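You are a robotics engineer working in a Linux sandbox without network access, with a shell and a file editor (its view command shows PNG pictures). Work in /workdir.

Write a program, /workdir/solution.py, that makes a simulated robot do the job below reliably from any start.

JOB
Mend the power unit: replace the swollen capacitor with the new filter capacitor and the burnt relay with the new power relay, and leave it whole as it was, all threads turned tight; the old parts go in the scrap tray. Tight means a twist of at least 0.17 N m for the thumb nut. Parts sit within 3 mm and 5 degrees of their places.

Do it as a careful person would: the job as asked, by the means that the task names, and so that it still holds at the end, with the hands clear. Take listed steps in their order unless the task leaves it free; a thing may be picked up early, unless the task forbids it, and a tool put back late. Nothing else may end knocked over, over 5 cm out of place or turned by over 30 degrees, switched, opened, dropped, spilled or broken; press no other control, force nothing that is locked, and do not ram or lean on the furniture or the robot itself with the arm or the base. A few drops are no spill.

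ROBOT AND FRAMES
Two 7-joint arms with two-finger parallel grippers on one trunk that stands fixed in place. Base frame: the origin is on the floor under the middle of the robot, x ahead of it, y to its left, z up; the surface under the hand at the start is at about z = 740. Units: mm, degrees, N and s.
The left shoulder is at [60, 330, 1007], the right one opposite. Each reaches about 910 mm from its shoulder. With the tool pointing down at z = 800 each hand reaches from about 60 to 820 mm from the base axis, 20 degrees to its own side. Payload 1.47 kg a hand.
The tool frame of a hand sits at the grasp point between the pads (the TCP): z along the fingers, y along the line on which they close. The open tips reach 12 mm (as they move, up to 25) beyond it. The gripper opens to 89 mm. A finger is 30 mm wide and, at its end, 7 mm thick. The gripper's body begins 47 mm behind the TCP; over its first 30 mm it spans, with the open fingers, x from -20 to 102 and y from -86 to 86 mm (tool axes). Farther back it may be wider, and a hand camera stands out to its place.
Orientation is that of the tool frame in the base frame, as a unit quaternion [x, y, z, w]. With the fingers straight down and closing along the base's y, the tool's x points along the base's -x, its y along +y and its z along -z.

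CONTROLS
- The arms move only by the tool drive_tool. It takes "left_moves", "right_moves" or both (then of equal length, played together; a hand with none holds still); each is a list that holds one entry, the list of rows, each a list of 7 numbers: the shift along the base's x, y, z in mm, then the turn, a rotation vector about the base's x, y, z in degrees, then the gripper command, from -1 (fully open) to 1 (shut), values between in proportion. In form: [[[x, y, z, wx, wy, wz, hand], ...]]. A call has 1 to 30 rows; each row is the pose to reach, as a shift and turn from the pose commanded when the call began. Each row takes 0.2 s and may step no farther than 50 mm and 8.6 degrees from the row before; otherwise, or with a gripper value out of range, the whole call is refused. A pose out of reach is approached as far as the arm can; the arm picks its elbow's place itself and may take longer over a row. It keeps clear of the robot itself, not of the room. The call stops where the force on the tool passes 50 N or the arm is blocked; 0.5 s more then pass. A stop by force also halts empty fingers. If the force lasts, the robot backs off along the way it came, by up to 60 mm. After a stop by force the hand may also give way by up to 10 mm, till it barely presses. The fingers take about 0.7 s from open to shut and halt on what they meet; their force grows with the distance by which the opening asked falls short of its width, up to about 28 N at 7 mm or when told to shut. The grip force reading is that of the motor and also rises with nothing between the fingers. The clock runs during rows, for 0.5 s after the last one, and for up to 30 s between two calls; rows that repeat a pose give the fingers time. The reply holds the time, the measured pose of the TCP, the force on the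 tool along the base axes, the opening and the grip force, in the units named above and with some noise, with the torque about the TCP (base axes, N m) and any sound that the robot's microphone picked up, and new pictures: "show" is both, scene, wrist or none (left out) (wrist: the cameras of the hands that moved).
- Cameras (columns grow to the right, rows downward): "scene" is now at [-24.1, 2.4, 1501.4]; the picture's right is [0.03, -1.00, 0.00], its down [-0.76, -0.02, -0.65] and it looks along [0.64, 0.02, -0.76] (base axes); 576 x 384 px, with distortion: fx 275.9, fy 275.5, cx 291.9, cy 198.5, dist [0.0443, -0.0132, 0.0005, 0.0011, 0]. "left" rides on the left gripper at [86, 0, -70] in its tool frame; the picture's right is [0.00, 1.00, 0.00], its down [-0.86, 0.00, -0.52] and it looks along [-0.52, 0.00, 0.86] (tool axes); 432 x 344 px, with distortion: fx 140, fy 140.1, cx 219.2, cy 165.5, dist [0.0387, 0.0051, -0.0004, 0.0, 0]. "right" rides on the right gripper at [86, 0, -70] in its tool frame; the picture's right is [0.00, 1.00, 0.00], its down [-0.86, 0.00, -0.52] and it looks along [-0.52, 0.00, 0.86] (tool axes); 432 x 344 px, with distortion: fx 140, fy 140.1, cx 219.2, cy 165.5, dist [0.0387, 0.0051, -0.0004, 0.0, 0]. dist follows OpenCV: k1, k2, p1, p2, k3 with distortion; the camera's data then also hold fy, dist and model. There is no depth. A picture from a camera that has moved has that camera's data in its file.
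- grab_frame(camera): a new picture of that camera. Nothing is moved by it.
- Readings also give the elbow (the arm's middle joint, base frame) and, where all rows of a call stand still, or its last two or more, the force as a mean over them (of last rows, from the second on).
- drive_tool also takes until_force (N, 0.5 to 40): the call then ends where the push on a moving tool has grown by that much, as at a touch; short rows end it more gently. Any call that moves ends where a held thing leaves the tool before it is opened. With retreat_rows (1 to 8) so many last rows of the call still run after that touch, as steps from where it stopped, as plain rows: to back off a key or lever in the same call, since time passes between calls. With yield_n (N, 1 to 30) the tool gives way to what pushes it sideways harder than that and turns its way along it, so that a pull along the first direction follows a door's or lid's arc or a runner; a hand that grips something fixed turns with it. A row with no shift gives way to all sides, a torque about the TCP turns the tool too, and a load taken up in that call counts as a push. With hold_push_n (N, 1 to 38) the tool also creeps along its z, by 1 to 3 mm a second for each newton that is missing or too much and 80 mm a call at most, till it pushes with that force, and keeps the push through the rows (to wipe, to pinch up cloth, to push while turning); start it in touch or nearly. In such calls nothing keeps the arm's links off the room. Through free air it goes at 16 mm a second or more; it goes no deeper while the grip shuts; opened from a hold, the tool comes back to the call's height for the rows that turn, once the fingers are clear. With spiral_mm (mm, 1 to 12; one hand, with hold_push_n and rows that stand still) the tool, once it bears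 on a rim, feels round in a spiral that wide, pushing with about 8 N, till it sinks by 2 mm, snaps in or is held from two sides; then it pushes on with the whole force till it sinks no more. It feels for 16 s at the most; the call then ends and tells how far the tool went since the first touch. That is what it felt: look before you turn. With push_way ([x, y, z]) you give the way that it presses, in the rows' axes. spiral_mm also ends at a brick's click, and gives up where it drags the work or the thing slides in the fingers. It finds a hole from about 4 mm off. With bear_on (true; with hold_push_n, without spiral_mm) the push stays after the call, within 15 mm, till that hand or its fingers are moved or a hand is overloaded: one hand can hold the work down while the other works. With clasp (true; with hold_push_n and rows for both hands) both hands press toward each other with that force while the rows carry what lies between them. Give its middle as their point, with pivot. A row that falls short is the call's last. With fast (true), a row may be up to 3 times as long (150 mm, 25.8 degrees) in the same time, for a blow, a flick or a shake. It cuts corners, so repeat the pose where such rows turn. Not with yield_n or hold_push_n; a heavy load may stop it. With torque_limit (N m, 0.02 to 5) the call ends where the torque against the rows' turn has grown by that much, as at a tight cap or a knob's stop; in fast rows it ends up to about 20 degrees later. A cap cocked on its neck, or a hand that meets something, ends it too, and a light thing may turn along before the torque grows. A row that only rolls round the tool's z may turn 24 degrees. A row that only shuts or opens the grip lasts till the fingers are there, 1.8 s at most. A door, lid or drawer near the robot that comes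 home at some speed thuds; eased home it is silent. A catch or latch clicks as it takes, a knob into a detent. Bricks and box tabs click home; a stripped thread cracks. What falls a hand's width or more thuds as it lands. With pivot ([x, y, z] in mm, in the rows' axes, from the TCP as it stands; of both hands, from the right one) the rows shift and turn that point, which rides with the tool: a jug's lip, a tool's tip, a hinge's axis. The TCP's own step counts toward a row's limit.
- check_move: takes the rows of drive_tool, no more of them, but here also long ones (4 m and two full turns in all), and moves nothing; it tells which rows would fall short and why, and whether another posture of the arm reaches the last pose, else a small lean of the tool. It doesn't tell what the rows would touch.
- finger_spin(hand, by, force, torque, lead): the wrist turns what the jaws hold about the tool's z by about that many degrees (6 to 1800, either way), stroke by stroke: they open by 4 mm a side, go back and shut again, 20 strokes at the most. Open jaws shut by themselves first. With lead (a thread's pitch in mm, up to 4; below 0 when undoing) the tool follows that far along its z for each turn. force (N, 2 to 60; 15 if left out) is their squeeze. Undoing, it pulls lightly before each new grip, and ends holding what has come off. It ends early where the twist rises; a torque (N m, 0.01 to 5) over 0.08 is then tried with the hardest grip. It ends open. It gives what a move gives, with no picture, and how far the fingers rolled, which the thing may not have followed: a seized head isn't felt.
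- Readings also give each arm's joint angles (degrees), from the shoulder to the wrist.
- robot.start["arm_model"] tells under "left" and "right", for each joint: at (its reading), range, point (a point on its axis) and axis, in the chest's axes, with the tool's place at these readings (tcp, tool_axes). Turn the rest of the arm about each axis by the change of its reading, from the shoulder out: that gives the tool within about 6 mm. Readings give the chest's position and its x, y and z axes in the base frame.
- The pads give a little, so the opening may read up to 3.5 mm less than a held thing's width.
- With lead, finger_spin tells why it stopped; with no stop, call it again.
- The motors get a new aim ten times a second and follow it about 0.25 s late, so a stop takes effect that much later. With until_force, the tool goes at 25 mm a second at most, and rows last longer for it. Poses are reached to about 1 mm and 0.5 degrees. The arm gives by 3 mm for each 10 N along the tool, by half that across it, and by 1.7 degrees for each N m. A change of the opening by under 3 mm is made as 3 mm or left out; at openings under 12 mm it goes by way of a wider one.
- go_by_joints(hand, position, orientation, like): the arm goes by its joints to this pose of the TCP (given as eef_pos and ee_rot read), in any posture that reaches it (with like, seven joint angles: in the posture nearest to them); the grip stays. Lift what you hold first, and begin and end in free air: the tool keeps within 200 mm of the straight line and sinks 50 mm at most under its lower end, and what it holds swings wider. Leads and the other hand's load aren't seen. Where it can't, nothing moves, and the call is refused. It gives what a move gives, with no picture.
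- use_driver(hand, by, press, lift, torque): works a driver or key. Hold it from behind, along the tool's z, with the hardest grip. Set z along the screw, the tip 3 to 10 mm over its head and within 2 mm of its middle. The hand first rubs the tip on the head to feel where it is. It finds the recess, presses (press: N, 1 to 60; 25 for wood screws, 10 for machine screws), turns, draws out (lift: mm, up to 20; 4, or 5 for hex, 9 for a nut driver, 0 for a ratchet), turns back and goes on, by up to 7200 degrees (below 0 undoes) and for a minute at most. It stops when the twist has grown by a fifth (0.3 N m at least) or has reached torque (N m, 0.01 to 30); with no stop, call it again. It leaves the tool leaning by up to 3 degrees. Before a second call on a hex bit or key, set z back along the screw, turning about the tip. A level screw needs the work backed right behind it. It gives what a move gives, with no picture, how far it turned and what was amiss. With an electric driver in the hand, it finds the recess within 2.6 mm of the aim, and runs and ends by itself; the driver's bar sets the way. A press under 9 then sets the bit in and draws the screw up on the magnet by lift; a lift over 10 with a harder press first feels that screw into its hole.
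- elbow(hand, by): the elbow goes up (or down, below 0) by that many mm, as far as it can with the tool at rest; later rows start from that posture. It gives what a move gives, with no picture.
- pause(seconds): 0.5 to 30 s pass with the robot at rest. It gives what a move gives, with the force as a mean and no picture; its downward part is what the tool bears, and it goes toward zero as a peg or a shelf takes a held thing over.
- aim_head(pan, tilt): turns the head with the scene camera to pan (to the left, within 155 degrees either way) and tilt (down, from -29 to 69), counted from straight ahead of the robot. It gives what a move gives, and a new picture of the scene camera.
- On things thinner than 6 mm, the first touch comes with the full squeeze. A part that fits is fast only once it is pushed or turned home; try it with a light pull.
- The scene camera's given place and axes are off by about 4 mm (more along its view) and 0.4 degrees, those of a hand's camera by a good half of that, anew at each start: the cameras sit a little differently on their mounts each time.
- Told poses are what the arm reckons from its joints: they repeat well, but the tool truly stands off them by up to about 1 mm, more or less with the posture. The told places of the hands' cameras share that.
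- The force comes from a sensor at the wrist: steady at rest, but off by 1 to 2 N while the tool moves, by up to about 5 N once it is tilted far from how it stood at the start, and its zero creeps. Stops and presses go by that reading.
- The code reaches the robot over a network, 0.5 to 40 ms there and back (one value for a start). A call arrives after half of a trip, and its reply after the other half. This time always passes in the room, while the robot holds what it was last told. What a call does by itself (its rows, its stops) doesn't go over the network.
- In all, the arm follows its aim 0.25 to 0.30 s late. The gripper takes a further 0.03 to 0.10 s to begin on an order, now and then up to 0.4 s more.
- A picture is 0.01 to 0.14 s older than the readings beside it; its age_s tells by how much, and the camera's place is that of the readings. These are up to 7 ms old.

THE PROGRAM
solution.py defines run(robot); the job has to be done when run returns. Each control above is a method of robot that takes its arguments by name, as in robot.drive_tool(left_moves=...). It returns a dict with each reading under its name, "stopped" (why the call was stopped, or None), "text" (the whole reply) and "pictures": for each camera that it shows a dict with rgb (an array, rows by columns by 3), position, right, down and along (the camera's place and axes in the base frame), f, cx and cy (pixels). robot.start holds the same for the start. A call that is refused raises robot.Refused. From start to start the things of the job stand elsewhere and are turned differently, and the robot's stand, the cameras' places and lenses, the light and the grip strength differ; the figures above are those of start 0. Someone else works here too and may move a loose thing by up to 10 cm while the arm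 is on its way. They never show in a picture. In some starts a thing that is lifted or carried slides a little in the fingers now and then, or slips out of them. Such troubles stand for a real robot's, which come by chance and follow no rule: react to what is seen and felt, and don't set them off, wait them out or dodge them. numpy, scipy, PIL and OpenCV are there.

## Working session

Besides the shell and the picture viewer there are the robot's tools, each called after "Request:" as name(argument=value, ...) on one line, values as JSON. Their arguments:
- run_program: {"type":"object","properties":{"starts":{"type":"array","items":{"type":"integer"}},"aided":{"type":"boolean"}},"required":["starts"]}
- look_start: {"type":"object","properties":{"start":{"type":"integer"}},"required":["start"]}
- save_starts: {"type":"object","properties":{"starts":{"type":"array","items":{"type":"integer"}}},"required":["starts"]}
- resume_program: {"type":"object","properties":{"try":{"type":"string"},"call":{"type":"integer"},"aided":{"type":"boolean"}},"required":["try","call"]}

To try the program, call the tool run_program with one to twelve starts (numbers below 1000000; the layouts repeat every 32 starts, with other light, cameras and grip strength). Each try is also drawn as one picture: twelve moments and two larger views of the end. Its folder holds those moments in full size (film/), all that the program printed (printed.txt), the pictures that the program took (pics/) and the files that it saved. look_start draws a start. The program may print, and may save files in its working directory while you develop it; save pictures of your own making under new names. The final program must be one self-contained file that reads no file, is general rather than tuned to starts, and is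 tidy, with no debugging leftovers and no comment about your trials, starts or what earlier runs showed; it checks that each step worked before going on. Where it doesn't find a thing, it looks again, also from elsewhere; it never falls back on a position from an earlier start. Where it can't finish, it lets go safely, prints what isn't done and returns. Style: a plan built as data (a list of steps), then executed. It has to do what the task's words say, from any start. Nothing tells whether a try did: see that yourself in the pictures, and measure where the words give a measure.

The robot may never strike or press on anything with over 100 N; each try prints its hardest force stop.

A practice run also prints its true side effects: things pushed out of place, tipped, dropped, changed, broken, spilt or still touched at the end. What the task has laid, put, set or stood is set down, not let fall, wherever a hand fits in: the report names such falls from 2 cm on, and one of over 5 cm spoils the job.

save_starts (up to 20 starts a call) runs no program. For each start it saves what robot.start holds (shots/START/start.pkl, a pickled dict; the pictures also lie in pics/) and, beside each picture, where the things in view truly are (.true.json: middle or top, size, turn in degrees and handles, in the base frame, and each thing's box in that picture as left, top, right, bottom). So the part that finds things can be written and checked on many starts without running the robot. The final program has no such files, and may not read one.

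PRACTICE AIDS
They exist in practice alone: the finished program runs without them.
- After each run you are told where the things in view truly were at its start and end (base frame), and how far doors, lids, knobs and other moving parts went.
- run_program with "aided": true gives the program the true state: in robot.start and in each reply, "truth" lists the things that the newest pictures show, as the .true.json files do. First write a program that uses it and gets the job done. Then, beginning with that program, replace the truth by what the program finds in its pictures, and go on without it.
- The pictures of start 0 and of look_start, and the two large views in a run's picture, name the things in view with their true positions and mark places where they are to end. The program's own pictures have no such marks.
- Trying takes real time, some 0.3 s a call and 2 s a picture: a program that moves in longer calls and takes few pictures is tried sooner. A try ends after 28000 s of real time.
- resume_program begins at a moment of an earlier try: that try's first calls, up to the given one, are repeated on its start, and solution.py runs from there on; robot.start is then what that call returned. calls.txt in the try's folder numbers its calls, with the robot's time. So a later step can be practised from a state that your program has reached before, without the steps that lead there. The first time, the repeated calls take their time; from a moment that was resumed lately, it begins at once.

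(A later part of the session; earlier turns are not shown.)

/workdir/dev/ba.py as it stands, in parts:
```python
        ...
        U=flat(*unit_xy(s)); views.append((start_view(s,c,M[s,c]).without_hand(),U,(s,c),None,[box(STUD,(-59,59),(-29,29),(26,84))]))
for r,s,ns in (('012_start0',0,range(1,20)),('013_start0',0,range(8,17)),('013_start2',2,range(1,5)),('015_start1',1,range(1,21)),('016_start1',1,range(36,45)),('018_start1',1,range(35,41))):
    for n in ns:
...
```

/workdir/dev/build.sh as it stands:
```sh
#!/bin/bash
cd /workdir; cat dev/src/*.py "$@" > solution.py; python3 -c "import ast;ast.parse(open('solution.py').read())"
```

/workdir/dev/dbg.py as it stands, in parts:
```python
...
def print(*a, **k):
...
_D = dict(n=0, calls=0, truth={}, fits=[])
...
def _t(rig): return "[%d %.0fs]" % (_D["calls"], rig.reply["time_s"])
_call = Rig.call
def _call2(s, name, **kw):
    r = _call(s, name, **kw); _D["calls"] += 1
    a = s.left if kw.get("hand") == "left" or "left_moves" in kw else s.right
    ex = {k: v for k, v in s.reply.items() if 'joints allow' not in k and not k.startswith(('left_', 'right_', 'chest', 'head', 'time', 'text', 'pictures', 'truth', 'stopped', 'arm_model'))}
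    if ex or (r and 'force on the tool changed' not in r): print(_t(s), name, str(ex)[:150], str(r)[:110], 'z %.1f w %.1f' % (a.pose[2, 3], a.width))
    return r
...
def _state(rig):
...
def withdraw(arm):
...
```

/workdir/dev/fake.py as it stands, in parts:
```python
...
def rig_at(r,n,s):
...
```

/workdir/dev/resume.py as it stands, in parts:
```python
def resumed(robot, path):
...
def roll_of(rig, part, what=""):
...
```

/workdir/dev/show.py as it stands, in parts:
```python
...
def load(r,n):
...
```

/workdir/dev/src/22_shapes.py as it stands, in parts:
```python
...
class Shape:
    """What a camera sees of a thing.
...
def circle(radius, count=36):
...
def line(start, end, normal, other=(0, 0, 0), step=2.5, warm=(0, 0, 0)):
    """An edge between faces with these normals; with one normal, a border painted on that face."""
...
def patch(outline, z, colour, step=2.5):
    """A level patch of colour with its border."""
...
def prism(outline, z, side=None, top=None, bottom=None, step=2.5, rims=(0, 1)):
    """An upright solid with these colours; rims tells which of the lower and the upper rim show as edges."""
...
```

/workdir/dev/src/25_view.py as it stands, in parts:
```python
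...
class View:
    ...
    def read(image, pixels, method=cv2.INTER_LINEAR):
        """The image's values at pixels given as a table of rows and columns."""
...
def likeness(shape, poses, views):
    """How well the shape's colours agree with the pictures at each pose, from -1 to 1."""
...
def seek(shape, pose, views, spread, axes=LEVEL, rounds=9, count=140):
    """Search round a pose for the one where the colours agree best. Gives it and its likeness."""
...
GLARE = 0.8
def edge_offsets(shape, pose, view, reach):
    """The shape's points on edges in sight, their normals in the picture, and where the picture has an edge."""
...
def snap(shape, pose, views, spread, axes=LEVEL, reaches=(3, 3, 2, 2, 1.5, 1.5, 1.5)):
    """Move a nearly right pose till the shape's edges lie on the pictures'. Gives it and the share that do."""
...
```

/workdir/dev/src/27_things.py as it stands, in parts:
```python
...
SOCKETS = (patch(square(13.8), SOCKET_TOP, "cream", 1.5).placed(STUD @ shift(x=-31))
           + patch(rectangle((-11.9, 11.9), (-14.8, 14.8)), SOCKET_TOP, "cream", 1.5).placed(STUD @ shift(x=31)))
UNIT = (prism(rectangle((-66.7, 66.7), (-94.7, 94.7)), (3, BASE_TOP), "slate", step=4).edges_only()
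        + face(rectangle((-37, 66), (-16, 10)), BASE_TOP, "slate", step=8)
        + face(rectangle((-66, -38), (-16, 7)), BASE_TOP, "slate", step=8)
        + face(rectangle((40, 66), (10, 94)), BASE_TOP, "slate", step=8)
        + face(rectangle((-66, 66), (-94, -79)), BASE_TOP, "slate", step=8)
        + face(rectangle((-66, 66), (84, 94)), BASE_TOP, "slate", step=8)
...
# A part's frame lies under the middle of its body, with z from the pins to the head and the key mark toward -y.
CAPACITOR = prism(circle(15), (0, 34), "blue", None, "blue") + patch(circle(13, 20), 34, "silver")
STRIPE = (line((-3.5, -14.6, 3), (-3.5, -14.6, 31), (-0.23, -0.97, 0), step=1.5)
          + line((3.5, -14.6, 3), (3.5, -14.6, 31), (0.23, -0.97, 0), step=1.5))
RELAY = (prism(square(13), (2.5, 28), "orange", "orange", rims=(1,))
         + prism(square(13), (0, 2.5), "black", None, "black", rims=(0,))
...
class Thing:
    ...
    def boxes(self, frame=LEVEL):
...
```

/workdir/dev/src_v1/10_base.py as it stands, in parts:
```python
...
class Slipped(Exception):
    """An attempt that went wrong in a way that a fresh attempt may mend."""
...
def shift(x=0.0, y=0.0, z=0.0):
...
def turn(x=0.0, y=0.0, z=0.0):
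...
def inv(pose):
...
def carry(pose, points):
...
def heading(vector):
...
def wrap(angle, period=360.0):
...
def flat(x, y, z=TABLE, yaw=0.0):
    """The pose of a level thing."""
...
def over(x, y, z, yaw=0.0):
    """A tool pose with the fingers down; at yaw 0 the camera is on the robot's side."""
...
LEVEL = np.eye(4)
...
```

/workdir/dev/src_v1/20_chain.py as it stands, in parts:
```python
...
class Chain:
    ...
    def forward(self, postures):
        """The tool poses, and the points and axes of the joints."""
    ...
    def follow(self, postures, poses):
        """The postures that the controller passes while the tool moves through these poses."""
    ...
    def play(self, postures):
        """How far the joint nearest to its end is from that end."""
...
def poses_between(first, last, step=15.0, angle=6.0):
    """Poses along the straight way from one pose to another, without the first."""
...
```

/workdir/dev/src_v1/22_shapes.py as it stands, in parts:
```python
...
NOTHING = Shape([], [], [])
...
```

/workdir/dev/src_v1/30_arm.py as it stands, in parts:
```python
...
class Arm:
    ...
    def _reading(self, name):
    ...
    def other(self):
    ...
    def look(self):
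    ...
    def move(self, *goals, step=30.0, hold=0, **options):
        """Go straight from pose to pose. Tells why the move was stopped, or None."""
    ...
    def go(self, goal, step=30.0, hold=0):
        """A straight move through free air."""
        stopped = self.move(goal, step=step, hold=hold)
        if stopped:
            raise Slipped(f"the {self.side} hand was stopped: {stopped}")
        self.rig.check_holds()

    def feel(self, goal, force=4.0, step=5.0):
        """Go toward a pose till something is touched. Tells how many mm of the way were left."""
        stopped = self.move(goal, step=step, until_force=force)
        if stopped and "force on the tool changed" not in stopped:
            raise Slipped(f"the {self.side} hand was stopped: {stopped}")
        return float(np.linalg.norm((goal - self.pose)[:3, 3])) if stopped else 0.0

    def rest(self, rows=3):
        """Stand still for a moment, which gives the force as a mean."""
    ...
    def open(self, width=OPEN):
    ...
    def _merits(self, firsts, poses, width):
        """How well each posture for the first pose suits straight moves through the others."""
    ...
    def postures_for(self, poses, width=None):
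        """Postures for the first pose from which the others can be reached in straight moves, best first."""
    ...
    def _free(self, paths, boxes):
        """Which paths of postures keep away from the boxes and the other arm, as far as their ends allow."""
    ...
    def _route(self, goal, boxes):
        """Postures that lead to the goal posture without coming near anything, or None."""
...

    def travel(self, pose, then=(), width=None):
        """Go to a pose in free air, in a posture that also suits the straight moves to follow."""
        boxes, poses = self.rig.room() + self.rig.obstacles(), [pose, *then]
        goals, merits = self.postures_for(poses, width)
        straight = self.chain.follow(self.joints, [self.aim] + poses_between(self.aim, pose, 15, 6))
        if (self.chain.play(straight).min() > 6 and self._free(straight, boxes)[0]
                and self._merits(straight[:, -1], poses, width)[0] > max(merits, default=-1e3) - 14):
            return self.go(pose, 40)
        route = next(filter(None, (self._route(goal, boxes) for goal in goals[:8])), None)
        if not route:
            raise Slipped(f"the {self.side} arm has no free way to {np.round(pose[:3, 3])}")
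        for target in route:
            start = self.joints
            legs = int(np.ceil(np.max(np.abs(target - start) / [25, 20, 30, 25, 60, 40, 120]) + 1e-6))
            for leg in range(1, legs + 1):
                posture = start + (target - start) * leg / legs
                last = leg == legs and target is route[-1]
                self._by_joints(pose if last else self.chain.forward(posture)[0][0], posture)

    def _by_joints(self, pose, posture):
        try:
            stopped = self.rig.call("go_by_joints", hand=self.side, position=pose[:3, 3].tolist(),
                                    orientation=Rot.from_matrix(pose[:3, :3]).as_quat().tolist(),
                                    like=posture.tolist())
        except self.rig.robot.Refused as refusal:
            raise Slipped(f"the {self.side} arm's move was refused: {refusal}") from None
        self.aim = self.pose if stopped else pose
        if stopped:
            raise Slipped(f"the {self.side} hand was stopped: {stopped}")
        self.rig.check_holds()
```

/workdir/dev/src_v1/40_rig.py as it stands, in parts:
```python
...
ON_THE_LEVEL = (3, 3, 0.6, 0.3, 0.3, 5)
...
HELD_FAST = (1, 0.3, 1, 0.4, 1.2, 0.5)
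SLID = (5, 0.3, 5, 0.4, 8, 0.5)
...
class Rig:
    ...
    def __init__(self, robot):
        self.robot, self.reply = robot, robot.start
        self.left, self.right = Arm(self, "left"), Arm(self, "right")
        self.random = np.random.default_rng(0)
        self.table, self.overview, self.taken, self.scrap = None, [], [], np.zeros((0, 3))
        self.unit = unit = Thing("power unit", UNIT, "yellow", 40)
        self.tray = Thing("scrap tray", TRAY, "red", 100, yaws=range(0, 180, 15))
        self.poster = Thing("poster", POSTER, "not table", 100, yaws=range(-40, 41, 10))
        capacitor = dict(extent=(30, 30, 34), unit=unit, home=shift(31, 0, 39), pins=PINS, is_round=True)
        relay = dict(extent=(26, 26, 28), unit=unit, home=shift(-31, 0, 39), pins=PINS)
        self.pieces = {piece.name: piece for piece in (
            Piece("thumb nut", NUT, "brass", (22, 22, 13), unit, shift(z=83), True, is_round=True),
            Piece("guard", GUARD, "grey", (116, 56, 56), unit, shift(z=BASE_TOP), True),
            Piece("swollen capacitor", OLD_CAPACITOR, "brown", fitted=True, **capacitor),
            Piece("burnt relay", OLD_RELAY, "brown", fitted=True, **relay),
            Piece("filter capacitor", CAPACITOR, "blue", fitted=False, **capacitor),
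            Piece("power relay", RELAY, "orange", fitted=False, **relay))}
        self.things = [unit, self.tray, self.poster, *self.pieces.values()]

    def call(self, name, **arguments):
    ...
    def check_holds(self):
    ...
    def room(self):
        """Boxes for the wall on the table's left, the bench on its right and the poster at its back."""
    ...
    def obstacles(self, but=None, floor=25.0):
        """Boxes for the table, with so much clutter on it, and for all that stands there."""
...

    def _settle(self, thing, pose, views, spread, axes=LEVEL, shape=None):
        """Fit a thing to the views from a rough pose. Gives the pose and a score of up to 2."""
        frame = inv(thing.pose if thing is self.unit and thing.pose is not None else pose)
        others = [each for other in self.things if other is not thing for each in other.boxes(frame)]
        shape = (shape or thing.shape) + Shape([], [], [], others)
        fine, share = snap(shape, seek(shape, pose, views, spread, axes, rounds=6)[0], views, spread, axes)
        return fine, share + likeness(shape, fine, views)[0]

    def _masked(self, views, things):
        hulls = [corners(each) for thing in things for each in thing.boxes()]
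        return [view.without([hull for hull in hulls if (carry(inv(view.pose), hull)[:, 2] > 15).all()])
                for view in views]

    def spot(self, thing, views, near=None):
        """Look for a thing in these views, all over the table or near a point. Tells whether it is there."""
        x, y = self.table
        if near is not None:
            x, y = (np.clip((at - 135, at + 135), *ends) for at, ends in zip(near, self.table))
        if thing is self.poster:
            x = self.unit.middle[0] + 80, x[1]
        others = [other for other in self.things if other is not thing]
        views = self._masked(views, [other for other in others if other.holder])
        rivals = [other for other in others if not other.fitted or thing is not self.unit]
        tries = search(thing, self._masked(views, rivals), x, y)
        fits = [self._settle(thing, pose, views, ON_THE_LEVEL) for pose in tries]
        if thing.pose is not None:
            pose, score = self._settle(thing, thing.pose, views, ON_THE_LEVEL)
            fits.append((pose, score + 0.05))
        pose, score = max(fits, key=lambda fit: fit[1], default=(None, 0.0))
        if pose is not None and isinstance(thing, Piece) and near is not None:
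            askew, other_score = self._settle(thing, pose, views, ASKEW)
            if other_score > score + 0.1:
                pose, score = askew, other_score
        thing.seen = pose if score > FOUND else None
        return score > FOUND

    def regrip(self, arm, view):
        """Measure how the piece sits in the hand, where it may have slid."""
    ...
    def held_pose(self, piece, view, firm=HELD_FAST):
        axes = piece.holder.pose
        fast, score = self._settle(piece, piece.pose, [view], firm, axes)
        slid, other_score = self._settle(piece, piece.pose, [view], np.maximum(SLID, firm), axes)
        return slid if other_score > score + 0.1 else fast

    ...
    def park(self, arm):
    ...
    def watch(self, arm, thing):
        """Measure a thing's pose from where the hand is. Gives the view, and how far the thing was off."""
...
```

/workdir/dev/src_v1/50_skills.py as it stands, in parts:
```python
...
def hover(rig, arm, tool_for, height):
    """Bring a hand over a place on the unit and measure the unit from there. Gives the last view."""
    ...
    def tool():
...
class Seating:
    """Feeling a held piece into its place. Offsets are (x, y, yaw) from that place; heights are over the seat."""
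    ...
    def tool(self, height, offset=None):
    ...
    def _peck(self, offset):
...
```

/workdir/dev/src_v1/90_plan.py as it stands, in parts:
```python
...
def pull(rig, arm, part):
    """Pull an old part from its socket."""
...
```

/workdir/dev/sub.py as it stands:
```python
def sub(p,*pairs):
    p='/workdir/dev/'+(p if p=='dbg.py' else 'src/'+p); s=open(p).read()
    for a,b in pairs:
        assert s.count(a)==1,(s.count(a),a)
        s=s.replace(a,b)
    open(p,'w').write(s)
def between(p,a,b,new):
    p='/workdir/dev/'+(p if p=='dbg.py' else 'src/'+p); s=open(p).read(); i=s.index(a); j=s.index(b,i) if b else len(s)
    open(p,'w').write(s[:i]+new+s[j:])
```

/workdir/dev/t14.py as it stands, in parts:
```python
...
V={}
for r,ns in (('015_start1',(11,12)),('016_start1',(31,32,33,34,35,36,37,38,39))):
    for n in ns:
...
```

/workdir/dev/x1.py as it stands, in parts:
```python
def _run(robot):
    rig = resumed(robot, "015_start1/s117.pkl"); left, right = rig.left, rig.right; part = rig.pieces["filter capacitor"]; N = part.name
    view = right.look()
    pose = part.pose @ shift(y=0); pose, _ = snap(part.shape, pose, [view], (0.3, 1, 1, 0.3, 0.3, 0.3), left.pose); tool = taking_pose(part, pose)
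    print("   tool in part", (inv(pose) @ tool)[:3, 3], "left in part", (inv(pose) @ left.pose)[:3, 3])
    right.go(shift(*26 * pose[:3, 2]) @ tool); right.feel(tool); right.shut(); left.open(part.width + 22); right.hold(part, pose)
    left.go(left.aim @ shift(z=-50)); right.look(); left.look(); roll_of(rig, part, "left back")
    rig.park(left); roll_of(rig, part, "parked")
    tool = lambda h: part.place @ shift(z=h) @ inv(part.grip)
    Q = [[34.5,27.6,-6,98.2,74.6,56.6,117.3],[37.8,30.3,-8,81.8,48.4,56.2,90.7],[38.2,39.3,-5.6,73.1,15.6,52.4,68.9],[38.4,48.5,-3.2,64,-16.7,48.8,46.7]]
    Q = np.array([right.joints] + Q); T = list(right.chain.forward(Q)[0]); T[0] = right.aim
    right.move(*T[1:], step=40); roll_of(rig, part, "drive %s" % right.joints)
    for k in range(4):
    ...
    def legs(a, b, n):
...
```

View /workdir/v/m.png

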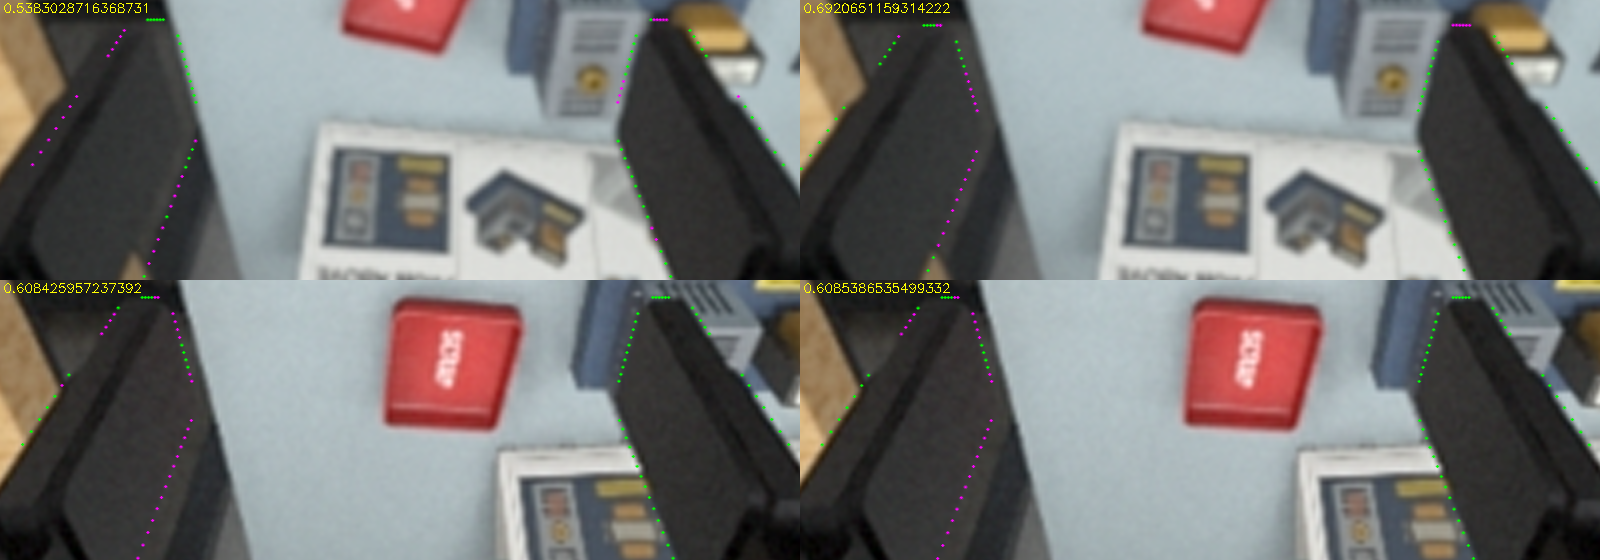

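```bash
cd /workdir/dev; rm mounts.pkl; python3 - <<'E'
from sub import *
between('27_things.py','CAPACITOR = prism(circle(15), (0, 34), "blue"','RELAY = (','''CAPACITOR = prism(circle(15), (0, 33.2), "blue", None, "blue") + patch(circle(12.3, 24), 34, "silver")
STRIPE = sum((line((2.6 * side, -14.8, 3), (2.6 * side, -14.8, 31), (0.17 * side, -1, 0), step=1.5, warm=(-side, 0, 0))
              for side in (-1, 1)), NOTHING)
''')
between('40_rig.py','    def _settle(','    def _masked','''    def _settle(self, thing, pose, views, spread, axes=LEVEL, rough=True):
        """Fit a thing to the views from a rough or a nearly right pose. Gives the pose and a score of up to 2."""
        frame = inv(thing.pose if thing is self.unit and thing.pose is not None else pose)
        others = [each for other in self.things if other is not thing for each in other.boxes(frame)]
        shape = thing.shape + Shape([], [], [], others)
        if rough:
            pose = seek(shape, pose, views, spread, axes, rounds=6)[0]
        pose, share = snap(shape, pose, views, spread, axes)
        return pose, share + likeness(shape, pose, views)[0]

''')
sub('40_rig.py',('''            pose, score = self._settle(thing, thing.pose, views, ON_THE_LEVEL)
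            fits.append((pose, score + 0.05))
''','''            last = thing.pose if isinstance(thing, Piece) else flat(*thing.pose[:2, 3], yaw=heading(thing.pose[:3, 0]))
            fits += [self._settle(thing, last, views, ON_THE_LEVEL, rough=rough) for rough in (False, True)]
'''),
('fast, score = self._settle(piece, piece.pose, [view], firm, axes)','fast, score = self._settle(piece, piece.pose, [view], firm, axes, rough=False)'))
E
cat > t15.py <<'E'
from fake import *
def err(th,P,d,ax=LEVEL):
    t=d['truth'][th.name]; c=carry(P,(0,0,(th.length-th.pins)/2) if isinstance(th,Piece) else (0,0,45)); return (c-t['centre'])@ax[:3,:3],round(wrap(heading(P[:3,0])-90-t['yaw']),1)
for r,ns in (('015_start1',(3,4,5,13,14,15,16,19,20)),('016_start1',range(40,45)),('018_start1',range(34,41))):
    grip=None
    for n in ns:
        g,v,d=rig_at(r,n,1); out=''
        cap=g.pieces['filter capacitor']
        if cap.holder:
            if grip is None: grip=cap.grip
            cap.grip=grip
        g.spot(g.unit,[v],g.unit.middle); U=g.unit.pose
        out+=' unit %s %s sock %s'%(*err(g.unit,U,d),carry(U,(31,-48,37)))
        S=SOCKETS+Shape([],[],[],UNIT.solids+[b for t in g.things if t is not g.unit for b in t.boxes(inv(U))]); P,sh=snap(S,U,g._masked([v],[cap] if cap.holder else []),(1,1,0,0,0,0)); out+=' d %s %.2f'%((P-U)[:2,3],sh)
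        if cap.holder:
            fa,s1=g._settle(cap,cap.pose,[v],HELD_FAST,v.tool,False); sl,s2=g._settle(cap,cap.pose,[v],SLID,v.tool)
            out+=' cap %s %s %.2f | %s %.2f'%(err(cap,fa,d)[0],carry(inv(cap.pose),carry(fa,(0,0,-10)))[:2],s1,err(cap,sl,d)[0],s2)
        print(r[:3],n,out)
g,v,d=rig_at('015_start1',11,1); cap=g.pieces['filter capacitor']
for n in (10,11):
    v=load('015_start1',n)[0]; P=g._settle(cap,v.tool@cap.grip,[v],HELD_FAST,v.tool,False)[0]
    P,_=snap(cap.shape+STRIPE,P,[v],(.3,.3,.1,.1,.1,5),P); p,a,o,t=edge_offsets(STRIPE,P,v,1.5); print(heading(-P[:3,1]),(o*np.sign(a[:,0]))[:15].mean(),(o*np.sign(a[:,0]))[-15:].mean())
E
python3 t15.py
```

```text
015 3  unit [-0.4 -0.3 -0.1] 0.3 sock [695.86  81.86 776.93] d [0. 0.] 0.00
015 4  unit [-0.57 -0.28 -0.36] 0.3 sock [695.67  81.88 776.65] d [0. 0.] 0.00
015 5  unit [ 1.46 -0.72  0.09] -0.1 sock [697.38  81.23 777.09] d [0.01 0.24] 0.66
015 13  unit [ 1.84 -0.91 -0.32] -0.7 sock [694.39  79.17 776.71] d [-0.16  0.08] 0.99 cap [ 0.   -0.49 -1.19] [ 1.53 -0.04] 0.91 | [ 0.09 -0.4  -1.25] 0.90
015 14  unit [ 1.45 -0.98 -0.74] -0.7 sock [694.05  79.12 776.34] d [-0.13  0.24] 0.95 cap [ 0.38 -0.21 -1.4 ] [1.53 0.02] 0.89 | [ 0.49 -0.09 -1.37] 0.88
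015 15  unit [ 1.83 -0.56  0.26] -1.2 sock [694.01  79.3  777.33] d [-0.39  0.11] 0.99 cap [-0.11 -0.72 -0.79] [ 1.57 -0.06] 0.82 | [-0.39 -0.57 -1.62] 0.83
015 16  unit [ 1.33 -0.88 -0.74] -0.8 sock [693.76  79.13 776.34] d [-0.17  0.34] 0.89 cap [ 0.04 -0.51 -0.64] [ 1.63 -0.04] 0.89 | [-0.07 -0.47 -1.2 ] 0.88
015 19  unit [ 1.83 -0.83  0.24] -1.2 sock [694.    79.03 777.28] d [-0.21  0.24] 0.99 cap [-1.28 -0.41  4.84] [0.15 0.09] 0.38 | [-0.03 -0.57 -2.44] 0.87
015 20  unit [ 1.5  -0.6  -0.65] -0.8 sock [693.99  79.44 776.45] d [-0.16  0.2 ] 0.97 cap [-1.8  -0.19  4.47] [-0.06  0.07] 0.24 | [-0.1  -0.26 -2.55] 0.89
016 40  unit [ 1.35 -0.74 -0.44] -0.8 sock [693.86  79.32 776.59] d [-0.17  0.15] 0.99 cap [-1.64  0.12 -8.14] [0.76 0.05] 0.59 | [-0.31  0.22 -1.62] 0.89
016 41  unit [ 1.13 -0.82 -0.27] -0.6 sock [693.73  79.31 776.7 ] d [-0.11  0.19] 0.99 cap [-3.15 -0.29 -7.46] [-0.99  0.01] 0.59 | [ 0.11 -0.23 -1.43] 0.84
016 42  unit [ 0.99 -0.81 -0.44] -0.5 sock [693.66  79.37 776.5 ] d [-0.08  0.11] 0.99 cap [-3.28 -0.08 -7.18] [-1.04  0.02] 0.55 | [-0.11 -0.07 -1.25] 0.78
016 43  unit [ 2.34 -1.31 -0.14] 0.4 sock [695.84  79.36 776.9 ] d [-2.23  0.07] 0.99 cap [-3.33 -0.46 -7.28] [-0.86  0.03] 0.60 | [-0.3  -0.36 -1.69] 0.85
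016 44  unit [ 0.91 -1.09 -0.8 ] -0.5 sock [693.64  79.09 776.34] d [-0.05  0.15] 0.91 cap [-1.68 -0.38 -9.06] [0.64 0.05] 0.47 | [-0.23 -0.33 -1.87] 0.86
018 34  unit [ 1.42 -0.59 -0.04] -0.8 sock [693.86  79.45 776.89] d [-0.21  0.24] 0.99 cap [ 0.3   0.05 -1.28] [ 0.55 -0.08] 0.81 | [ 0.01  0.18 -1.9 ] 0.83
018 35  unit [ 1.32 -0.57 -0.41] -0.6 sock [693.92  79.55 776.61] d [-0.11  0.12] 0.99 cap [-0.21 -0.16 -1.63] [ 0.89 -0.04] 0.86 | [-0.75  0.18 -2.94] 0.86
018 36  unit [ 1.38 -0.69 -0.35] -0.8 sock [693.84  79.34 776.71] d [-0.25  0.17] 0.99 cap [-0.36 -0.12 -1.6 ] [ 0.87 -0.04] 0.85 | [-0.8   0.16 -2.74] 0.85
018 37  unit [ 0.97 -0.94 -0.32] -0.7 sock [693.49  79.15 776.61] d [-0.09  0.11] 0.99 cap [ 0.25 -0.73 -1.07] [ 1.04 -0.05] 0.96 | [ 0.21 -0.73 -1.37] 0.95
018 38  unit [ 1.48 -0.89 -0.27] -0.7 sock [694.03  79.2  776.68] d [-0.22  0.11] 0.99 cap [ 0.17 -0.53 -1.05] [ 1.06 -0.05] 0.84 | [ 0.02 -0.35 -1.64] 0.84
018 39  unit [ 1.34 -0.72 -0.56] -0.8 sock [693.78  79.3  776.47] d [-0.07  0.13] 0.99 cap [-0.35 -0.73 -1.53] [ 1.07 -0.05] 0.84 | [-0.65 -0.53 -2.68] 0.83
018 40  unit [ 1.49 -1.33 -0.44] -0.7 sock [694.02  78.74 776.64] d [-0.06  0.16] 0.94 cap [ 0.34 -0.   -1.82] [ 0.99 -0.  ] 0.84 | [ 0.16  0.12 -2.33] 0.83
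-179.08456017160614 0.3241259101157387 -0.2284012350719422
55.11417793080628 0.33413562873999275 -0.2564305569666127
```

```bash
cd /workdir/dev; sed -i 's/2.6 \* side, -14.8/2.8 * side, -14.8/g' src/27_things.py; python3 t15.py | tail -2; python3 - <<'E'
s=open('x1.py').read()
a=s.index('    Q = np.array([right.joints]')
s=s[:a]+'''    for q in Q:
        for p in poses_between(right.aim, right.chain.forward(q)[0][0], 40, 20): right.go(p)
    roll_of(rig, part, "there")
    right.go(shift(x=-25) @ tool(78)); view, _ = rig.watch(right, rig.unit); rig.regrip(right, view)
    U, sh = snap(SOCKETS + Shape([], [], [], UNIT.solids), rig.unit.pose, rig._masked([view], [part]), (1.5, 1.5, 0, 0, 0, 0)); print("   sock", (U - rig.unit.pose)[:3, 3], sh); rig.unit.seen = U
    right.go(tool(78)); right.go(tool(35)); rig.regrip(right, right.look()); roll_of(rig, part, "low")
    S = Seating.__new__(Seating); S.rig, S.arm, S.piece, S.offset = rig, right, part, (0, 3.5, 0)
    right.rest(); S.zero = right.force; z0 = np.array(right._reading("ft_torque"))
    right.go(S.tool(17), step=8); right.feel(S.tool(-2), force=3, step=2); S.rim = S.height; S.rim = S._peck(S.offset)
    def pk(o):
        S._peck(o); print("      torque", np.round(1000 * (np.array(right._reading("ft_torque")) - z0)), right.reply if 0 else "")
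    for o in [(0, 0, a) for a in (0, -12, -8, -6, -4, -2, 0, 2, 4, 6, 8, 12)]: pk(o)
    roll_of(rig, part, "pecked")
    for o in [(x, 0, 0) for x in (-3, -2, -1, 1, 2, 3)] + [(0, y, 0) for y in (-2, -1, 1, 2)]: pk(o)
    roll_of(rig, part, "pecked")
    right.go(S.tool(35)); right.look(); roll_of(rig, part, "up")
'''
open('x1.py','w').write(s)
E
./build.sh dev/dbg.py dev/resume.py dev/x1.py
```

```text
-177.14661385079341 0.060477021336555484 -0.03515566537777583
54.669007291938755 0.05328190277020137 -0.05496293579538663
```

Request:
resume_program(try="015_start1", call=117, aided=true)

```text
start 1: the program ran to its end; ended at 452 s after 66 calls; force stops 0; side effects: psu capacitor is still touched; picture: runs/020_start1/film.png
truly, at the start (base frame, mm): vented guard middle [665.0, 82.0, 795.0], turned -90.0 degrees; filter capacitor middle [530.0, 141.0, 755.0], turned -57.0 degrees; power relay middle [673.0, 276.0, 753.0], turned 155.0 degrees; thumb nut middle [665.0, 82.0, 829.0], turned -90.0 degrees; psu scrap top [690.0, -87.0, 744.0], turned -6.0 degrees; power unit middle [665.0, 130.0, 785.0], turned -90.0 degrees; spares holder middle [631.0, 371.0, 747.0], turned -82.0 degrees; scrap tray middle [690.0, -87.0, 751.0], turned -6.0 degrees
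truly, at the end (base frame, mm): vented guard middle [525.0, -76.0, 768.0], turned 180.0 degrees; filter capacitor middle [692.0, 82.0, 828.0], turned -94.0 degrees; power relay middle [673.0, 276.0, 753.0], turned 155.0 degrees; thumb nut middle [525.0, 45.0, 746.0], turned 85.0 degrees; swollen capacitor middle [666.0, -85.0, 759.0], turned -95.0 degrees; burnt relay middle [632.0, 81.0, 788.0], turned -91.0 degrees; psu scrap top [690.0, -87.0, 744.0], turned -6.0 degrees; power unit middle [663.0, 129.0, 785.0], turned -91.0 degrees; scrap tray middle [690.0, -87.0, 751.0], turned -6.0 degrees; leaflet middle [945.0, 121.0, 873.0], turned -95.0 degrees; spares holder middle [631.0, 371.0, 747.0], turned -82.0 degrees
```

```bash
cd /workdir; cut -c1-200 runs/020_start1/log.txt | sed ':a;N;$!ba;s/\n      torque/ torque/g'
```

```text
   tool in part [-3.  0. 42.] left in part [ -0.5 -17.8  -6.9]
[123 350s] shut right 30.0 grip 27.7 [-0.2 -0.2  0.2]
   R [129 354s] left back roll -0.2 tilt 69.7/69 [-0.6 -0.5  0.2] g [ 0.  -0.9  0.3] w 30.0
   R [135 361s] parked roll -0.2 tilt 69.7/69 [-0.3 -0.7  0.1] g [ 0.  -0.9  0.3] w 30.0
   R [147 376s] there roll -0.2 tilt 0.2/1 [-0.2  0.4  1. ] g [ 0. -0.  1.] w 30.0
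[150 377s] v34 spot power unit at [664.2 128.4 784.7] yaw -92.0 tilt 0 ERR [ 1.2 -0.6 -0.3] yaw -1.0 (tilt 0) [1.48, 1.46, 1.43] 0.3s
[150 377s] v34 held filter capacitor moved [0.1 0.1 0.1] [ 0.1 -0.5  0. ] [0.84, 0.82] ERR [-0.2  0.   1.1] yaw 0.1 (tilt 2)
   sock [-0.1  0.1 -0. ] 0.9916059631440375
[154 380s] v35 held filter capacitor moved [-0.1  0.  -0. ] [ 0.  -0.4  0. ] [0.86, 0.88] ERR [-0.5  0.3  0.8] yaw 0.0 (tilt 1)
   R [154 380s] low roll 0.0 tilt 0.7/1 [0.  0.3 1. ] g [-0. -0.  1.] w 30.0
   peck [0.  3.5 0. ] h 7.34 rim 7.34 [-1.  -0.5  4.2] at [1.2 3.9]
   peck [0. 0. 0.] h 6.53 rim 7.34 [-1.  -0.5  3.6] at [0.7 0.5] torque [-10.  90.  30.] 
   peck [  0.   0. -12.] h 7.14 rim 7.34 [-1.5 -0.9  4.1] at [0.5 1.4] torque [-60. 100.   0.] 
   peck [ 0.  0. -8.] h 7.04 rim 7.34 [-1.2 -0.9  4.4] at [1.  0.7] torque [-100.  110.  -30.] 
   peck [ 0.  0. -6.] h 7.34 rim 7.34 [ 1.8 -0.4  4.3] at [ 2.1 -0.1] torque [-90. -20.  90.] 
   peck [ 0.  0. -4.] h 6.84 rim 7.34 [-0.8  0.1  4.2] at [0.5 0.6] torque [-30. 130.  50.] 
   peck [ 0.  0. -2.] h 6.64 rim 7.34 [-1.8 -0.9  3.7] at [0.7 0.3] torque [-90. 100.  10.] 
   peck [0. 0. 0.] h 5.83 rim 7.34 [-0.6 -0.3  3.2] at [0.7 0.3] torque [-20. 100. -30.] 
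   peck [0. 0. 2.] h 7.13 rim 7.34 [-1.5 -0.5  3.9] at [0.8 0.3] torque [-60. 120. -60.] 
   peck [0. 0. 4.] h 7.03 rim 7.34 [-1.5 -0.8  4.4] at [0.8 0.3] torque [-20. 130. -90.] 
   peck [0. 0. 6.] h 6.93 rim 7.34 [-0.3 -0.4  3.4] at [ 1.3 -0.2] torque [ -60.   70. -140.] 
   peck [0. 0. 8.] h 6.53 rim 7.34 [ 1.1 -0.1  3.7] at [ 1.4 -0.5] torque [ -90. -190.  -70.] 
   peck [ 0.  0. 12.] h 5.63 rim 7.34 [-1.6 -0.6  3.1] at [ 0.4 -0.1] torque [40. 80. 10.] 
   R [170 422s] pecked roll -2.0 tilt 0.5/1 [-0.6  0.8  2.7] g [-0.  0.  1.] w 30.0
   peck [-3.  0.  0.] h 5.63 rim 7.34 [-0.3 -0.7  3.1] at [-2.3  0.3] torque [-40. 130. -20.] 
   peck [-2.  0.  0.] h 5.73 rim 7.34 [-0.7 -0.6  3.1] at [-1.3  0.5] torque [-20.  40. -10.] 
   peck [-1.  0.  0.] h 6.43 rim 7.34 [ 0.3 -0.8  3.4] at [0.7 0.1] torque [-30.  50.  50.] 
   peck [1. 0. 0.] h 6.24 rim 7.34 [-1.4 -0.7  3.2] at [1.5 0.9] torque [-50. 110.  50.] 
   peck [2. 0. 0.] h 6.14 rim 7.34 [-1.6 -0.9  3.4] at [2.4 0.8] torque [-10. 140.  60.] 
   peck [3. 0. 0.] h 6.24 rim 7.34 [-1.  -0.5  3. ] at [3.3 0.7] torque [ 60. 100.  80.] 
   peck [ 0. -2.  0.] h 5.43 rim 7.34 [ 1.1 -0.1  2.8] at [ 1.  -1.6] torque [ 50.  10. -10.] 
   peck [ 0. -1.  0.] h 5.43 rim 7.34 [-0.1 -0.4  2.6] at [ 1.2 -0.5] torque [-20. 100. -10.] 
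   peck [0. 1. 0.] h 5.54 rim 7.34 [-0.2 -0.6  3. ] at [1.1 1.7] torque [ 10. 110.   0.] 
   peck [0. 2. 0.] h 5.74 rim 7.34 [-0.  -0.5  2.9] at [1.  2.8] torque [-20.  80. -10.] 
   R [180 450s] pecked roll -1.8 tilt 0.3/5 [-1.4  0.7  2.6] g [-0. -0.  1.] w 30.0
   R [183 452s] up roll -1.8 tilt 0.3/5 [-2.1  0.4  2.6] g [-0. -0.  1.] w 30.0
```

```bash
cd /workdir; grep -E "peck|no way in" runs/015_start1/log.txt | awk '{ if ($1=="peck") {for(i=1;i<=NF;i++) if($i=="h") printf "%s ", $(i+1)} else print ""}' | head -8
cd dev; python3 - <<'E'
s=open('x1.py').read()
open('x_peck.py','w').write(s)
open('x1.py','w').write('''def _run(robot):
    rig = resumed(robot, "015_start1/s117.pkl"); left, right = rig.left, rig.right; part = rig.pieces["filter capacitor"]; old = rig.pieces["burnt relay"]
    withdraw(right); rig.park(right)
    T0 = over(600, 200, 900, 20); left.travel(T0); left.look()
    for k in range(6):
        left.move(shift(60, -60, 20) @ T0 @ turn(z=60) @ turn(x=25), shift(-20, -100, 0) @ T0 @ turn(y=30), T0 @ turn(z=-30) @ turn(y=-15), T0, step=40); roll_of(rig, part, "left drive")
        if left.width < 20: break
    pull(rig, right, old); right.look(); roll_of(rig, old, "pulled"); T0 = shift(x=20) @ right.aim
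    for k in range(8):
        right.move(shift(20, -100, 20) @ T0 @ turn(z=50) @ turn(x=25), shift(-20, -100, 0) @ T0 @ turn(y=-30), T0 @ turn(z=-30) @ turn(y=-15), T0, step=40); roll_of(rig, old, "right drive")
        if right.width < 20: break
''')
E
./build.sh dev/dbg.py dev/resume.py dev/x1.py
```

```text
2.81 2.82 3.01 2.81 2.72 2.81 2.81 2.71 2.61 2.92 2.92 3.00 2.82 2.80 2.80 2.72 2.72 2.81 2.71 2.81 2.81 2.60 4.32 4.41 4.42 4.31 4.31 4.31 4.41 4.32 4.42 4.41 
1.95 2.08 2.17 2.27 2.17 1.97 1.97 2.16 1.87 1.97 1.87 2.06 1.97 2.36 2.27 2.07 4.57 4.77 4.66 4.66 4.57 4.56 4.57 4.57 4.47 4.46 4.56 4.56 4.37 4.66 4.57 4.67 
1.47 1.70 1.79 1.79 1.69 1.58 1.69 1.88 1.79 1.78 1.79 1.59 1.69 1.59 1.49 1.58 1.59 1.69 1.58 1.58 1.59 1.59 3.89 3.99 3.69 3.78 3.78 3.78 3.89 3.78 3.69 3.89 
1.65 1.90 1.68 1.97 1.68 1.57 1.58 1.77 1.87 1.68 1.68 1.87 1.88 1.87 1.47 1.78 1.78 1.89 1.56 1.57 1.88 1.67 1.78 1.68 1.69 1.46 1.57 1.57 1.48 1.57 1.48 1.88 
1.96 1.52 1.69 2.09 1.90 1.99 1.99 1.89 1.69 1.90 1.80 1.98 1.91 1.88 1.78 1.81 1.71 1.90 1.68 1.79 1.79 1.57 1.71 1.70 1.81 1.97 1.59 1.89 1.59 2.20 2.10 2.00 
```

Request:
resume_program(try="015_start1", call=117, aided=true)

```text
start 1: the program ran to its end; ended at 475 s after 55 calls; force stops 0; side effects: psu capacitor is still touched; psu old relay is still touched; picture: runs/021_start1/film.png
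truly, at the start (base frame, mm): vented guard middle [665.0, 82.0, 795.0], turned -90.0 degrees; filter capacitor middle [530.0, 141.0, 755.0], turned -57.0 degrees; power relay middle [673.0, 276.0, 753.0], turned 155.0 degrees; thumb nut middle [665.0, 82.0, 829.0], turned -90.0 degrees; psu scrap top [690.0, -87.0, 744.0], turned -6.0 degrees; power unit middle [665.0, 130.0, 785.0], turned -90.0 degrees; spares holder middle [631.0, 371.0, 747.0], turned -82.0 degrees; scrap tray middle [690.0, -87.0, 751.0], turned -6.0 degrees
truly, at the end (base frame, mm): vented guard middle [525.0, -76.0, 768.0], turned 180.0 degrees; filter capacitor middle [459.0, 312.0, 1042.0], turned 58.0 degrees; power relay middle [673.0, 276.0, 753.0], turned 155.0 degrees; thumb nut middle [525.0, 45.0, 746.0], turned 85.0 degrees; swollen capacitor middle [666.0, -85.0, 759.0], turned -95.0 degrees; burnt relay middle [657.0, 80.0, 870.0], turned -92.0 degrees; psu scrap top [690.0, -87.0, 744.0], turned -6.0 degrees; power unit middle [663.0, 128.0, 785.0], turned -91.0 degrees; scrap tray middle [690.0, -87.0, 751.0], turned -6.0 degrees; leaflet middle [945.0, 121.0, 873.0], turned -95.0 degrees; spares holder middle [631.0, 371.0, 747.0], turned -82.0 degrees
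```

```bash
cd /workdir; cut -c1-200 runs/021_start1/log.txt
```

```text
[127 364s] drive_tool {'left hand out of reach, approached as far as the arm can': 'row 9 (row 9: joint 7 at its end (1 is at the shoulder); short by 3.0 mm and 2.0 degrees None z 919.4 w 29.7
   R [127 364s] left drive roll 8.2 tilt 92.0/93 [-0.3 -2.   0.1] g [ 0.4 -0.9 -0. ] w 29.7
[128 365s] drive_tool {'left hand out of reach, approached as far as the arm can': 'row 1 (row 1: joint 7 at its end (1 is at the shoulder); short by 3.0 mm and 2.0 degrees None z 919.0 w 29.7
   R [128 365s] left drive roll 8.2 tilt 91.8/92 [-0.8 -1.5  0.2] g [ 0.4 -0.9 -0. ] w 29.7
[129 371s] drive_tool {'the left upper arm leant on something, up to 52 N': '', 'hardest press of base, trunk or arm so far': '49 N', 'stops so far': 1} stopped in row 22 (left hand): the arm was bloc
   R [129 371s] left drive roll -4.8 tilt 83.2/85 [-0.4 -1.5  0. ] g [-0.  -1.   0.1] w 29.7
[130 376s] drive_tool {'hardest press of base, trunk or arm so far': '49 N', 'stops so far': 1} None z 899.8 w 29.7
[131 378s] drive_tool {'the left upper arm leant on something, up to 18 N': '', 'hardest press of base, trunk or arm so far': '49 N', 'stops so far': 2} stopped in row 6 (left hand): the arm was block
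   R [131 378s] left drive roll -4.6 tilt 77.5/79 [-0.5 -0.8  0.5] g [ 0.  -1.   0.2] w 29.7
[132 380s] drive_tool {'the left upper arm leant on something, up to 45 N': '', 'hardest press of base, trunk or arm so far': '49 N', 'stops so far': 3} stopped in row 4 (left hand): the arm was block
   R [132 380s] left drive roll -5.0 tilt 80.5/82 [-0.1 -1.2  0.5] g [ 0.  -1.   0.2] w 29.7
[133 386s] drive_tool {'the left upper arm leant on something, up to 13 N': '', 'hardest press of base, trunk or arm so far': '49 N', 'stops so far': 3} None z 900.3 w 29.7
[134 388s] drive_tool {'the left upper arm leant on something, up to 52 N': '', 'hardest press of base, trunk or arm so far': '49 N', 'stops so far': 4} stopped in row 8 (left hand): the arm was block
   R [134 388s] left drive roll -4.6 tilt 79.4/81 [-0.9 -1.8  0.2] g [-0.  -1.   0.2] w 29.7
[135 389s] drive_tool {'hardest press of base, trunk or arm so far': '49 N', 'stops so far': 4} None z 1059.8 w 88.8
[136 391s] go_by_joints {'hardest press of base, trunk or arm so far': '49 N', 'stops so far': 4} None z 938.1 w 29.7
[137 392s] go_by_joints {'hardest press of base, trunk or arm so far': '49 N', 'stops so far': 4} None z 951.3 w 29.7
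[138 394s] go_by_joints {'hardest press of base, trunk or arm so far': '49 N', 'stops so far': 4} None z 953.1 w 29.7
[139 395s] go_by_joints {'hardest press of base, trunk or arm so far': '49 N', 'stops so far': 4} None z 953.8 w 29.7
[140 397s] go_by_joints {'hardest press of base, trunk or arm so far': '49 N', 'stops so far': 4} None z 957.8 w 29.7
[141 398s] go_by_joints {'hardest press of base, trunk or arm so far': '49 N', 'stops so far': 4} None z 986.6 w 29.7
[142 400s] go_by_joints {'hardest press of base, trunk or arm so far': '49 N', 'stops so far': 4} None z 1060.4 w 29.7
[143 402s] go_by_joints {'hardest press of base, trunk or arm so far': '49 N', 'stops so far': 4} None z 1067.7 w 88.8
[144 404s] go_by_joints {'hardest press of base, trunk or arm so far': '49 N', 'stops so far': 4} None z 1009.1 w 88.8
[145 406s] go_by_joints {'hardest press of base, trunk or arm so far': '49 N', 'stops so far': 4} None z 900.1 w 88.8
[146 407s] drive_tool {'hardest press of base, trunk or arm so far': '49 N', 'stops so far': 4} None z 900.3 w 88.8
   mount right [ 1.6 -0.1  5.5] 0.91
[147 407s] v32 spot power unit at [663.9 127.8 784.8] yaw -91.4 tilt 0 ERR [ 0.9 -1.2 -0.2] yaw -0.4 (tilt 0) [1.82, 1.81, 1.81] 0.5s
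[148 410s] drive_tool {'hardest press of base, trunk or arm so far': '49 N', 'stops so far': 4} None z 900.3 w 45.6
[149 411s] drive_tool {'hardest press of base, trunk or arm so far': '49 N', 'stops so far': 4} None z 844.3 w 45.6
[150 412s] drive_tool {'hardest press of base, trunk or arm so far': '49 N', 'stops so far': 4} None z 814.0 w 45.6
[151 413s] drive_tool {'hardest press of base, trunk or arm so far': '49 N', 'stops so far': 4} None z 814.1 w 25.9
[152 414s] drive_tool {'hardest press of base, trunk or arm so far': '49 N', 'stops so far': 4} None z 814.1 w 25.9
[152 414s] shut right 25.9 grip 27.9 [-0.3 -0.1  0.3]
[153 417s] drive_tool {'heard': 'pop', 'hardest press of base, trunk or arm so far': '49 N', 'stops so far': 4} None z 838.4 w 25.9
[154 418s] drive_tool {'hardest press of base, trunk or arm so far': '49 N', 'stops so far': 4} None z 900.2 w 25.9
[155 419s] drive_tool {'hardest press of base, trunk or arm so far': '49 N', 'stops so far': 4} None z 899.9 w 25.9
   R [156 419s] pulled roll 0.4 tilt 0.2/0 [-0.3 -0.1  0.2] g [-0. -0.  1.] w 25.9
[157 424s] drive_tool {'hardest press of base, trunk or arm so far': '49 N', 'stops so far': 4} None z 898.8 w 25.9
[158 426s] drive_tool {'hardest press of base, trunk or arm so far': '49 N', 'stops so far': 4} None z 900.4 w 25.9
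   R [158 426s] right drive roll 0.2 tilt 0.2/0 [-0.2 -0.2  0.7] g [-0.  0.  1.] w 25.9
[159 431s] drive_tool {'hardest press of base, trunk or arm so far': '49 N', 'stops so far': 4} None z 900.2 w 25.9
[160 433s] drive_tool {'hardest press of base, trunk or arm so far': '49 N', 'stops so far': 4} None z 899.4 w 25.9
   R [160 433s] right drive roll 0.4 tilt 0.3/0 [ 1.1 -0.2 -2.3] g [-0. -0.  1.] w 25.9
[161 438s] drive_tool {'hardest press of base, trunk or arm so far': '49 N', 'stops so far': 4} None z 899.6 w 25.9
[162 440s] drive_tool {'hardest press of base, trunk or arm so far': '49 N', 'stops so far': 4} None z 900.3 w 25.9
   R [162 440s] right drive roll -0.6 tilt 0.4/0 [ 1.1  0.3 -2.2] g [-0. -0.  1.] w 25.9
[163 445s] drive_tool {'hardest press of base, trunk or arm so far': '49 N', 'stops so far': 4} None z 900.0 w 25.9
[164 447s] drive_tool {'hardest press of base, trunk or arm so far': '49 N', 'stops so far': 4} None z 899.3 w 25.9
   R [164 447s] right drive roll -0.6 tilt 0.7/0 [ 1.6 -0.4 -2.1] g [-0. -0.  1.] w 25.9
[165 452s] drive_tool {'hardest press of base, trunk or arm so far': '49 N', 'stops so far': 4} None z 899.8 w 25.9
[166 454s] drive_tool {'hardest press of base, trunk or arm so far': '49 N', 'stops so far': 4} None z 899.7 w 25.9
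   R [166 454s] right drive roll 0.4 tilt 0.5/1 [ 2.1 -0.1 -1.5] g [-0.  0.  1.] w 25.9
[167 459s] drive_tool {'hardest press of base, trunk or arm so far': '49 N', 'stops so far': 4} None z 900.3 w 25.9
[168 461s] drive_tool {'hardest press of base, trunk or arm so far': '49 N', 'stops so far': 4} None z 899.9 w 25.9
   R [168 461s] right drive roll 0.2 tilt 0.6/0 [ 3.  -0.2 -1.7] g [-0.  0.  1.] w 25.9
[169 466s] drive_tool {'hardest press of base, trunk or arm so far': '49 N', 'stops so far': 4} None z 900.0 w 25.9
[170 468s] drive_tool {'hardest press of base, trunk or arm so far': '49 N', 'stops so far': 4} None z 899.8 w 25.9
   R [170 468s] right drive roll 0.4 tilt 0.3/1 [ 2.9 -0.3 -1.7] g [-0. -0.  1.] w 25.9
[171 473s] drive_tool {'hardest press of base, trunk or arm so far': '49 N', 'stops so far': 4} None z 900.5 w 25.9
[172 475s] drive_tool {'hardest press of base, trunk or arm so far': '49 N', 'stops so far': 4} None z 899.8 w 25.9
   R [172 475s] right drive roll -0.6 tilt 0.6/0 [ 4.3 -0.1 -4.6] g [-0. -0.  1.] w 25.9
```

```bash
cd /workdir/dev
python3 - <<'E'
from sub import *
between('30_arm.py','    def travel(self','\n\n# ZZZ' if 0 else None,'''    def travel(self, pose, then=(), width=None):
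        """Go to a pose in free air, in a posture that also suits the straight moves to follow."""
        boxes, poses = self.rig.room() + self.rig.obstacles(), [pose, *then]
        for _ in range(3):
            goals, merits = self.postures_for(poses, width)
            straight = self.chain.follow(self.joints, [self.aim] + poses_between(self.aim, pose, 15, 6))
            if (self.chain.play(straight).min() > 6 and self._free(straight, boxes)[0]
                    and self._merits(straight[:, -1], poses, width)[0] > max(merits, default=-1e3) - 14):
                return self.go(pose, 40)
            route = next(filter(None, (self._route(goal, boxes) for goal in goals[:8])), None)
            if route and self._follow(route, pose):
                return None
        raise Slipped(f"the {self.side} arm has no free way to {np.round(pose[:3, 3])}")

    def _follow(self, route, end):
        """Go through the postures of a route in short legs. Tells whether the robot took them all."""
        for target in route:
            start = self.joints
            legs = int(np.ceil(np.max(np.abs(target - start) / [25, 20, 30, 25, 60, 40, 120]) + 1e-6))
            for leg in range(1, legs + 1):
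                posture = start + (target - start) * leg / legs
                pose = end if leg == legs and target is route[-1] else self.chain.forward(posture)[0][0]
                try:
                    stopped = self.rig.call("go_by_joints", hand=self.side, position=pose[:3, 3].tolist(),
                                            orientation=Rot.from_matrix(pose[:3, :3]).as_quat().tolist(),
                                            like=posture.tolist())
                except self.rig.robot.Refused:
                    return False
                self.aim = self.pose if stopped else pose
                self._check(stopped)
        return True


''')
sub('30_arm.py',('''        stopped = self.move(goal, step=step, hold=hold)
        if stopped:
            raise Slipped(f"the {self.side} hand was stopped: {stopped}")
        self.rig.check_holds()
''','''        self._check(self.move(goal, step=step, hold=hold))

    def _check(self, stopped):
        self.rig.check_holds()
        if stopped:
            raise Slipped(f"the {self.side} hand was stopped: {stopped}")
'''),
('''        if stopped and "force on the tool changed" not in stopped:
            raise Slipped(f"the {self.side} hand was stopped: {stopped}")
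''','''        self._check(stopped and "force on the tool changed" not in stopped and stopped)
'''))
sub('dbg.py',('''    r = _call(s, name, **kw); _D["calls"] += 1
''','''    try: r = _call(s, name, **kw); _D["calls"] += 1
    except s.robot.Refused as e:
        print(_t(s), "REFUSED", name, e, getattr(s, kw.get("hand", "left")).joints, {k: np.array(v) for k, v in kw.items() if k != "hand"}); raise
'''),("not k.startswith(('left_', 'right_', 'chest',","not k.startswith(('left_', 'right_', 'hardest', 'stops so', 'chest',"))
E
cat > x1.py <<'E'
def plug(rig, part):
    right = rig.right; tool = lambda h: part.place @ shift(z=h) @ inv(part.grip)
    view = hover(rig, right, lambda: shift(x=-25) @ tool(0), 78); rig.regrip(right, view)
    U, sh = snap(SOCKETS + Shape([], [], [], UNIT.solids), rig.unit.pose, rig._masked([view], [part]), (1.5, 1.5, 0, 0, 0, 0)); print("   sock", (U - rig.unit.pose)[:3, 3], sh); rig.unit.seen = U
    right.go(tool(78)); right.go(tool(35)); rig.regrip(right, right.look()); roll_of(rig, part, "low")
    right.rest(); print("  ", rig.reply["text"][:900])
    pickle.dump(_state(rig), open("low.pkl", "wb")); print("   saved at", _D["calls"])
    raise SystemError("stop")
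E
./build.sh dbg.py 2>/dev/null; ./build.sh dev/dbg.py dev/resume.py dev/x1.py
```

```text
(no output)
```

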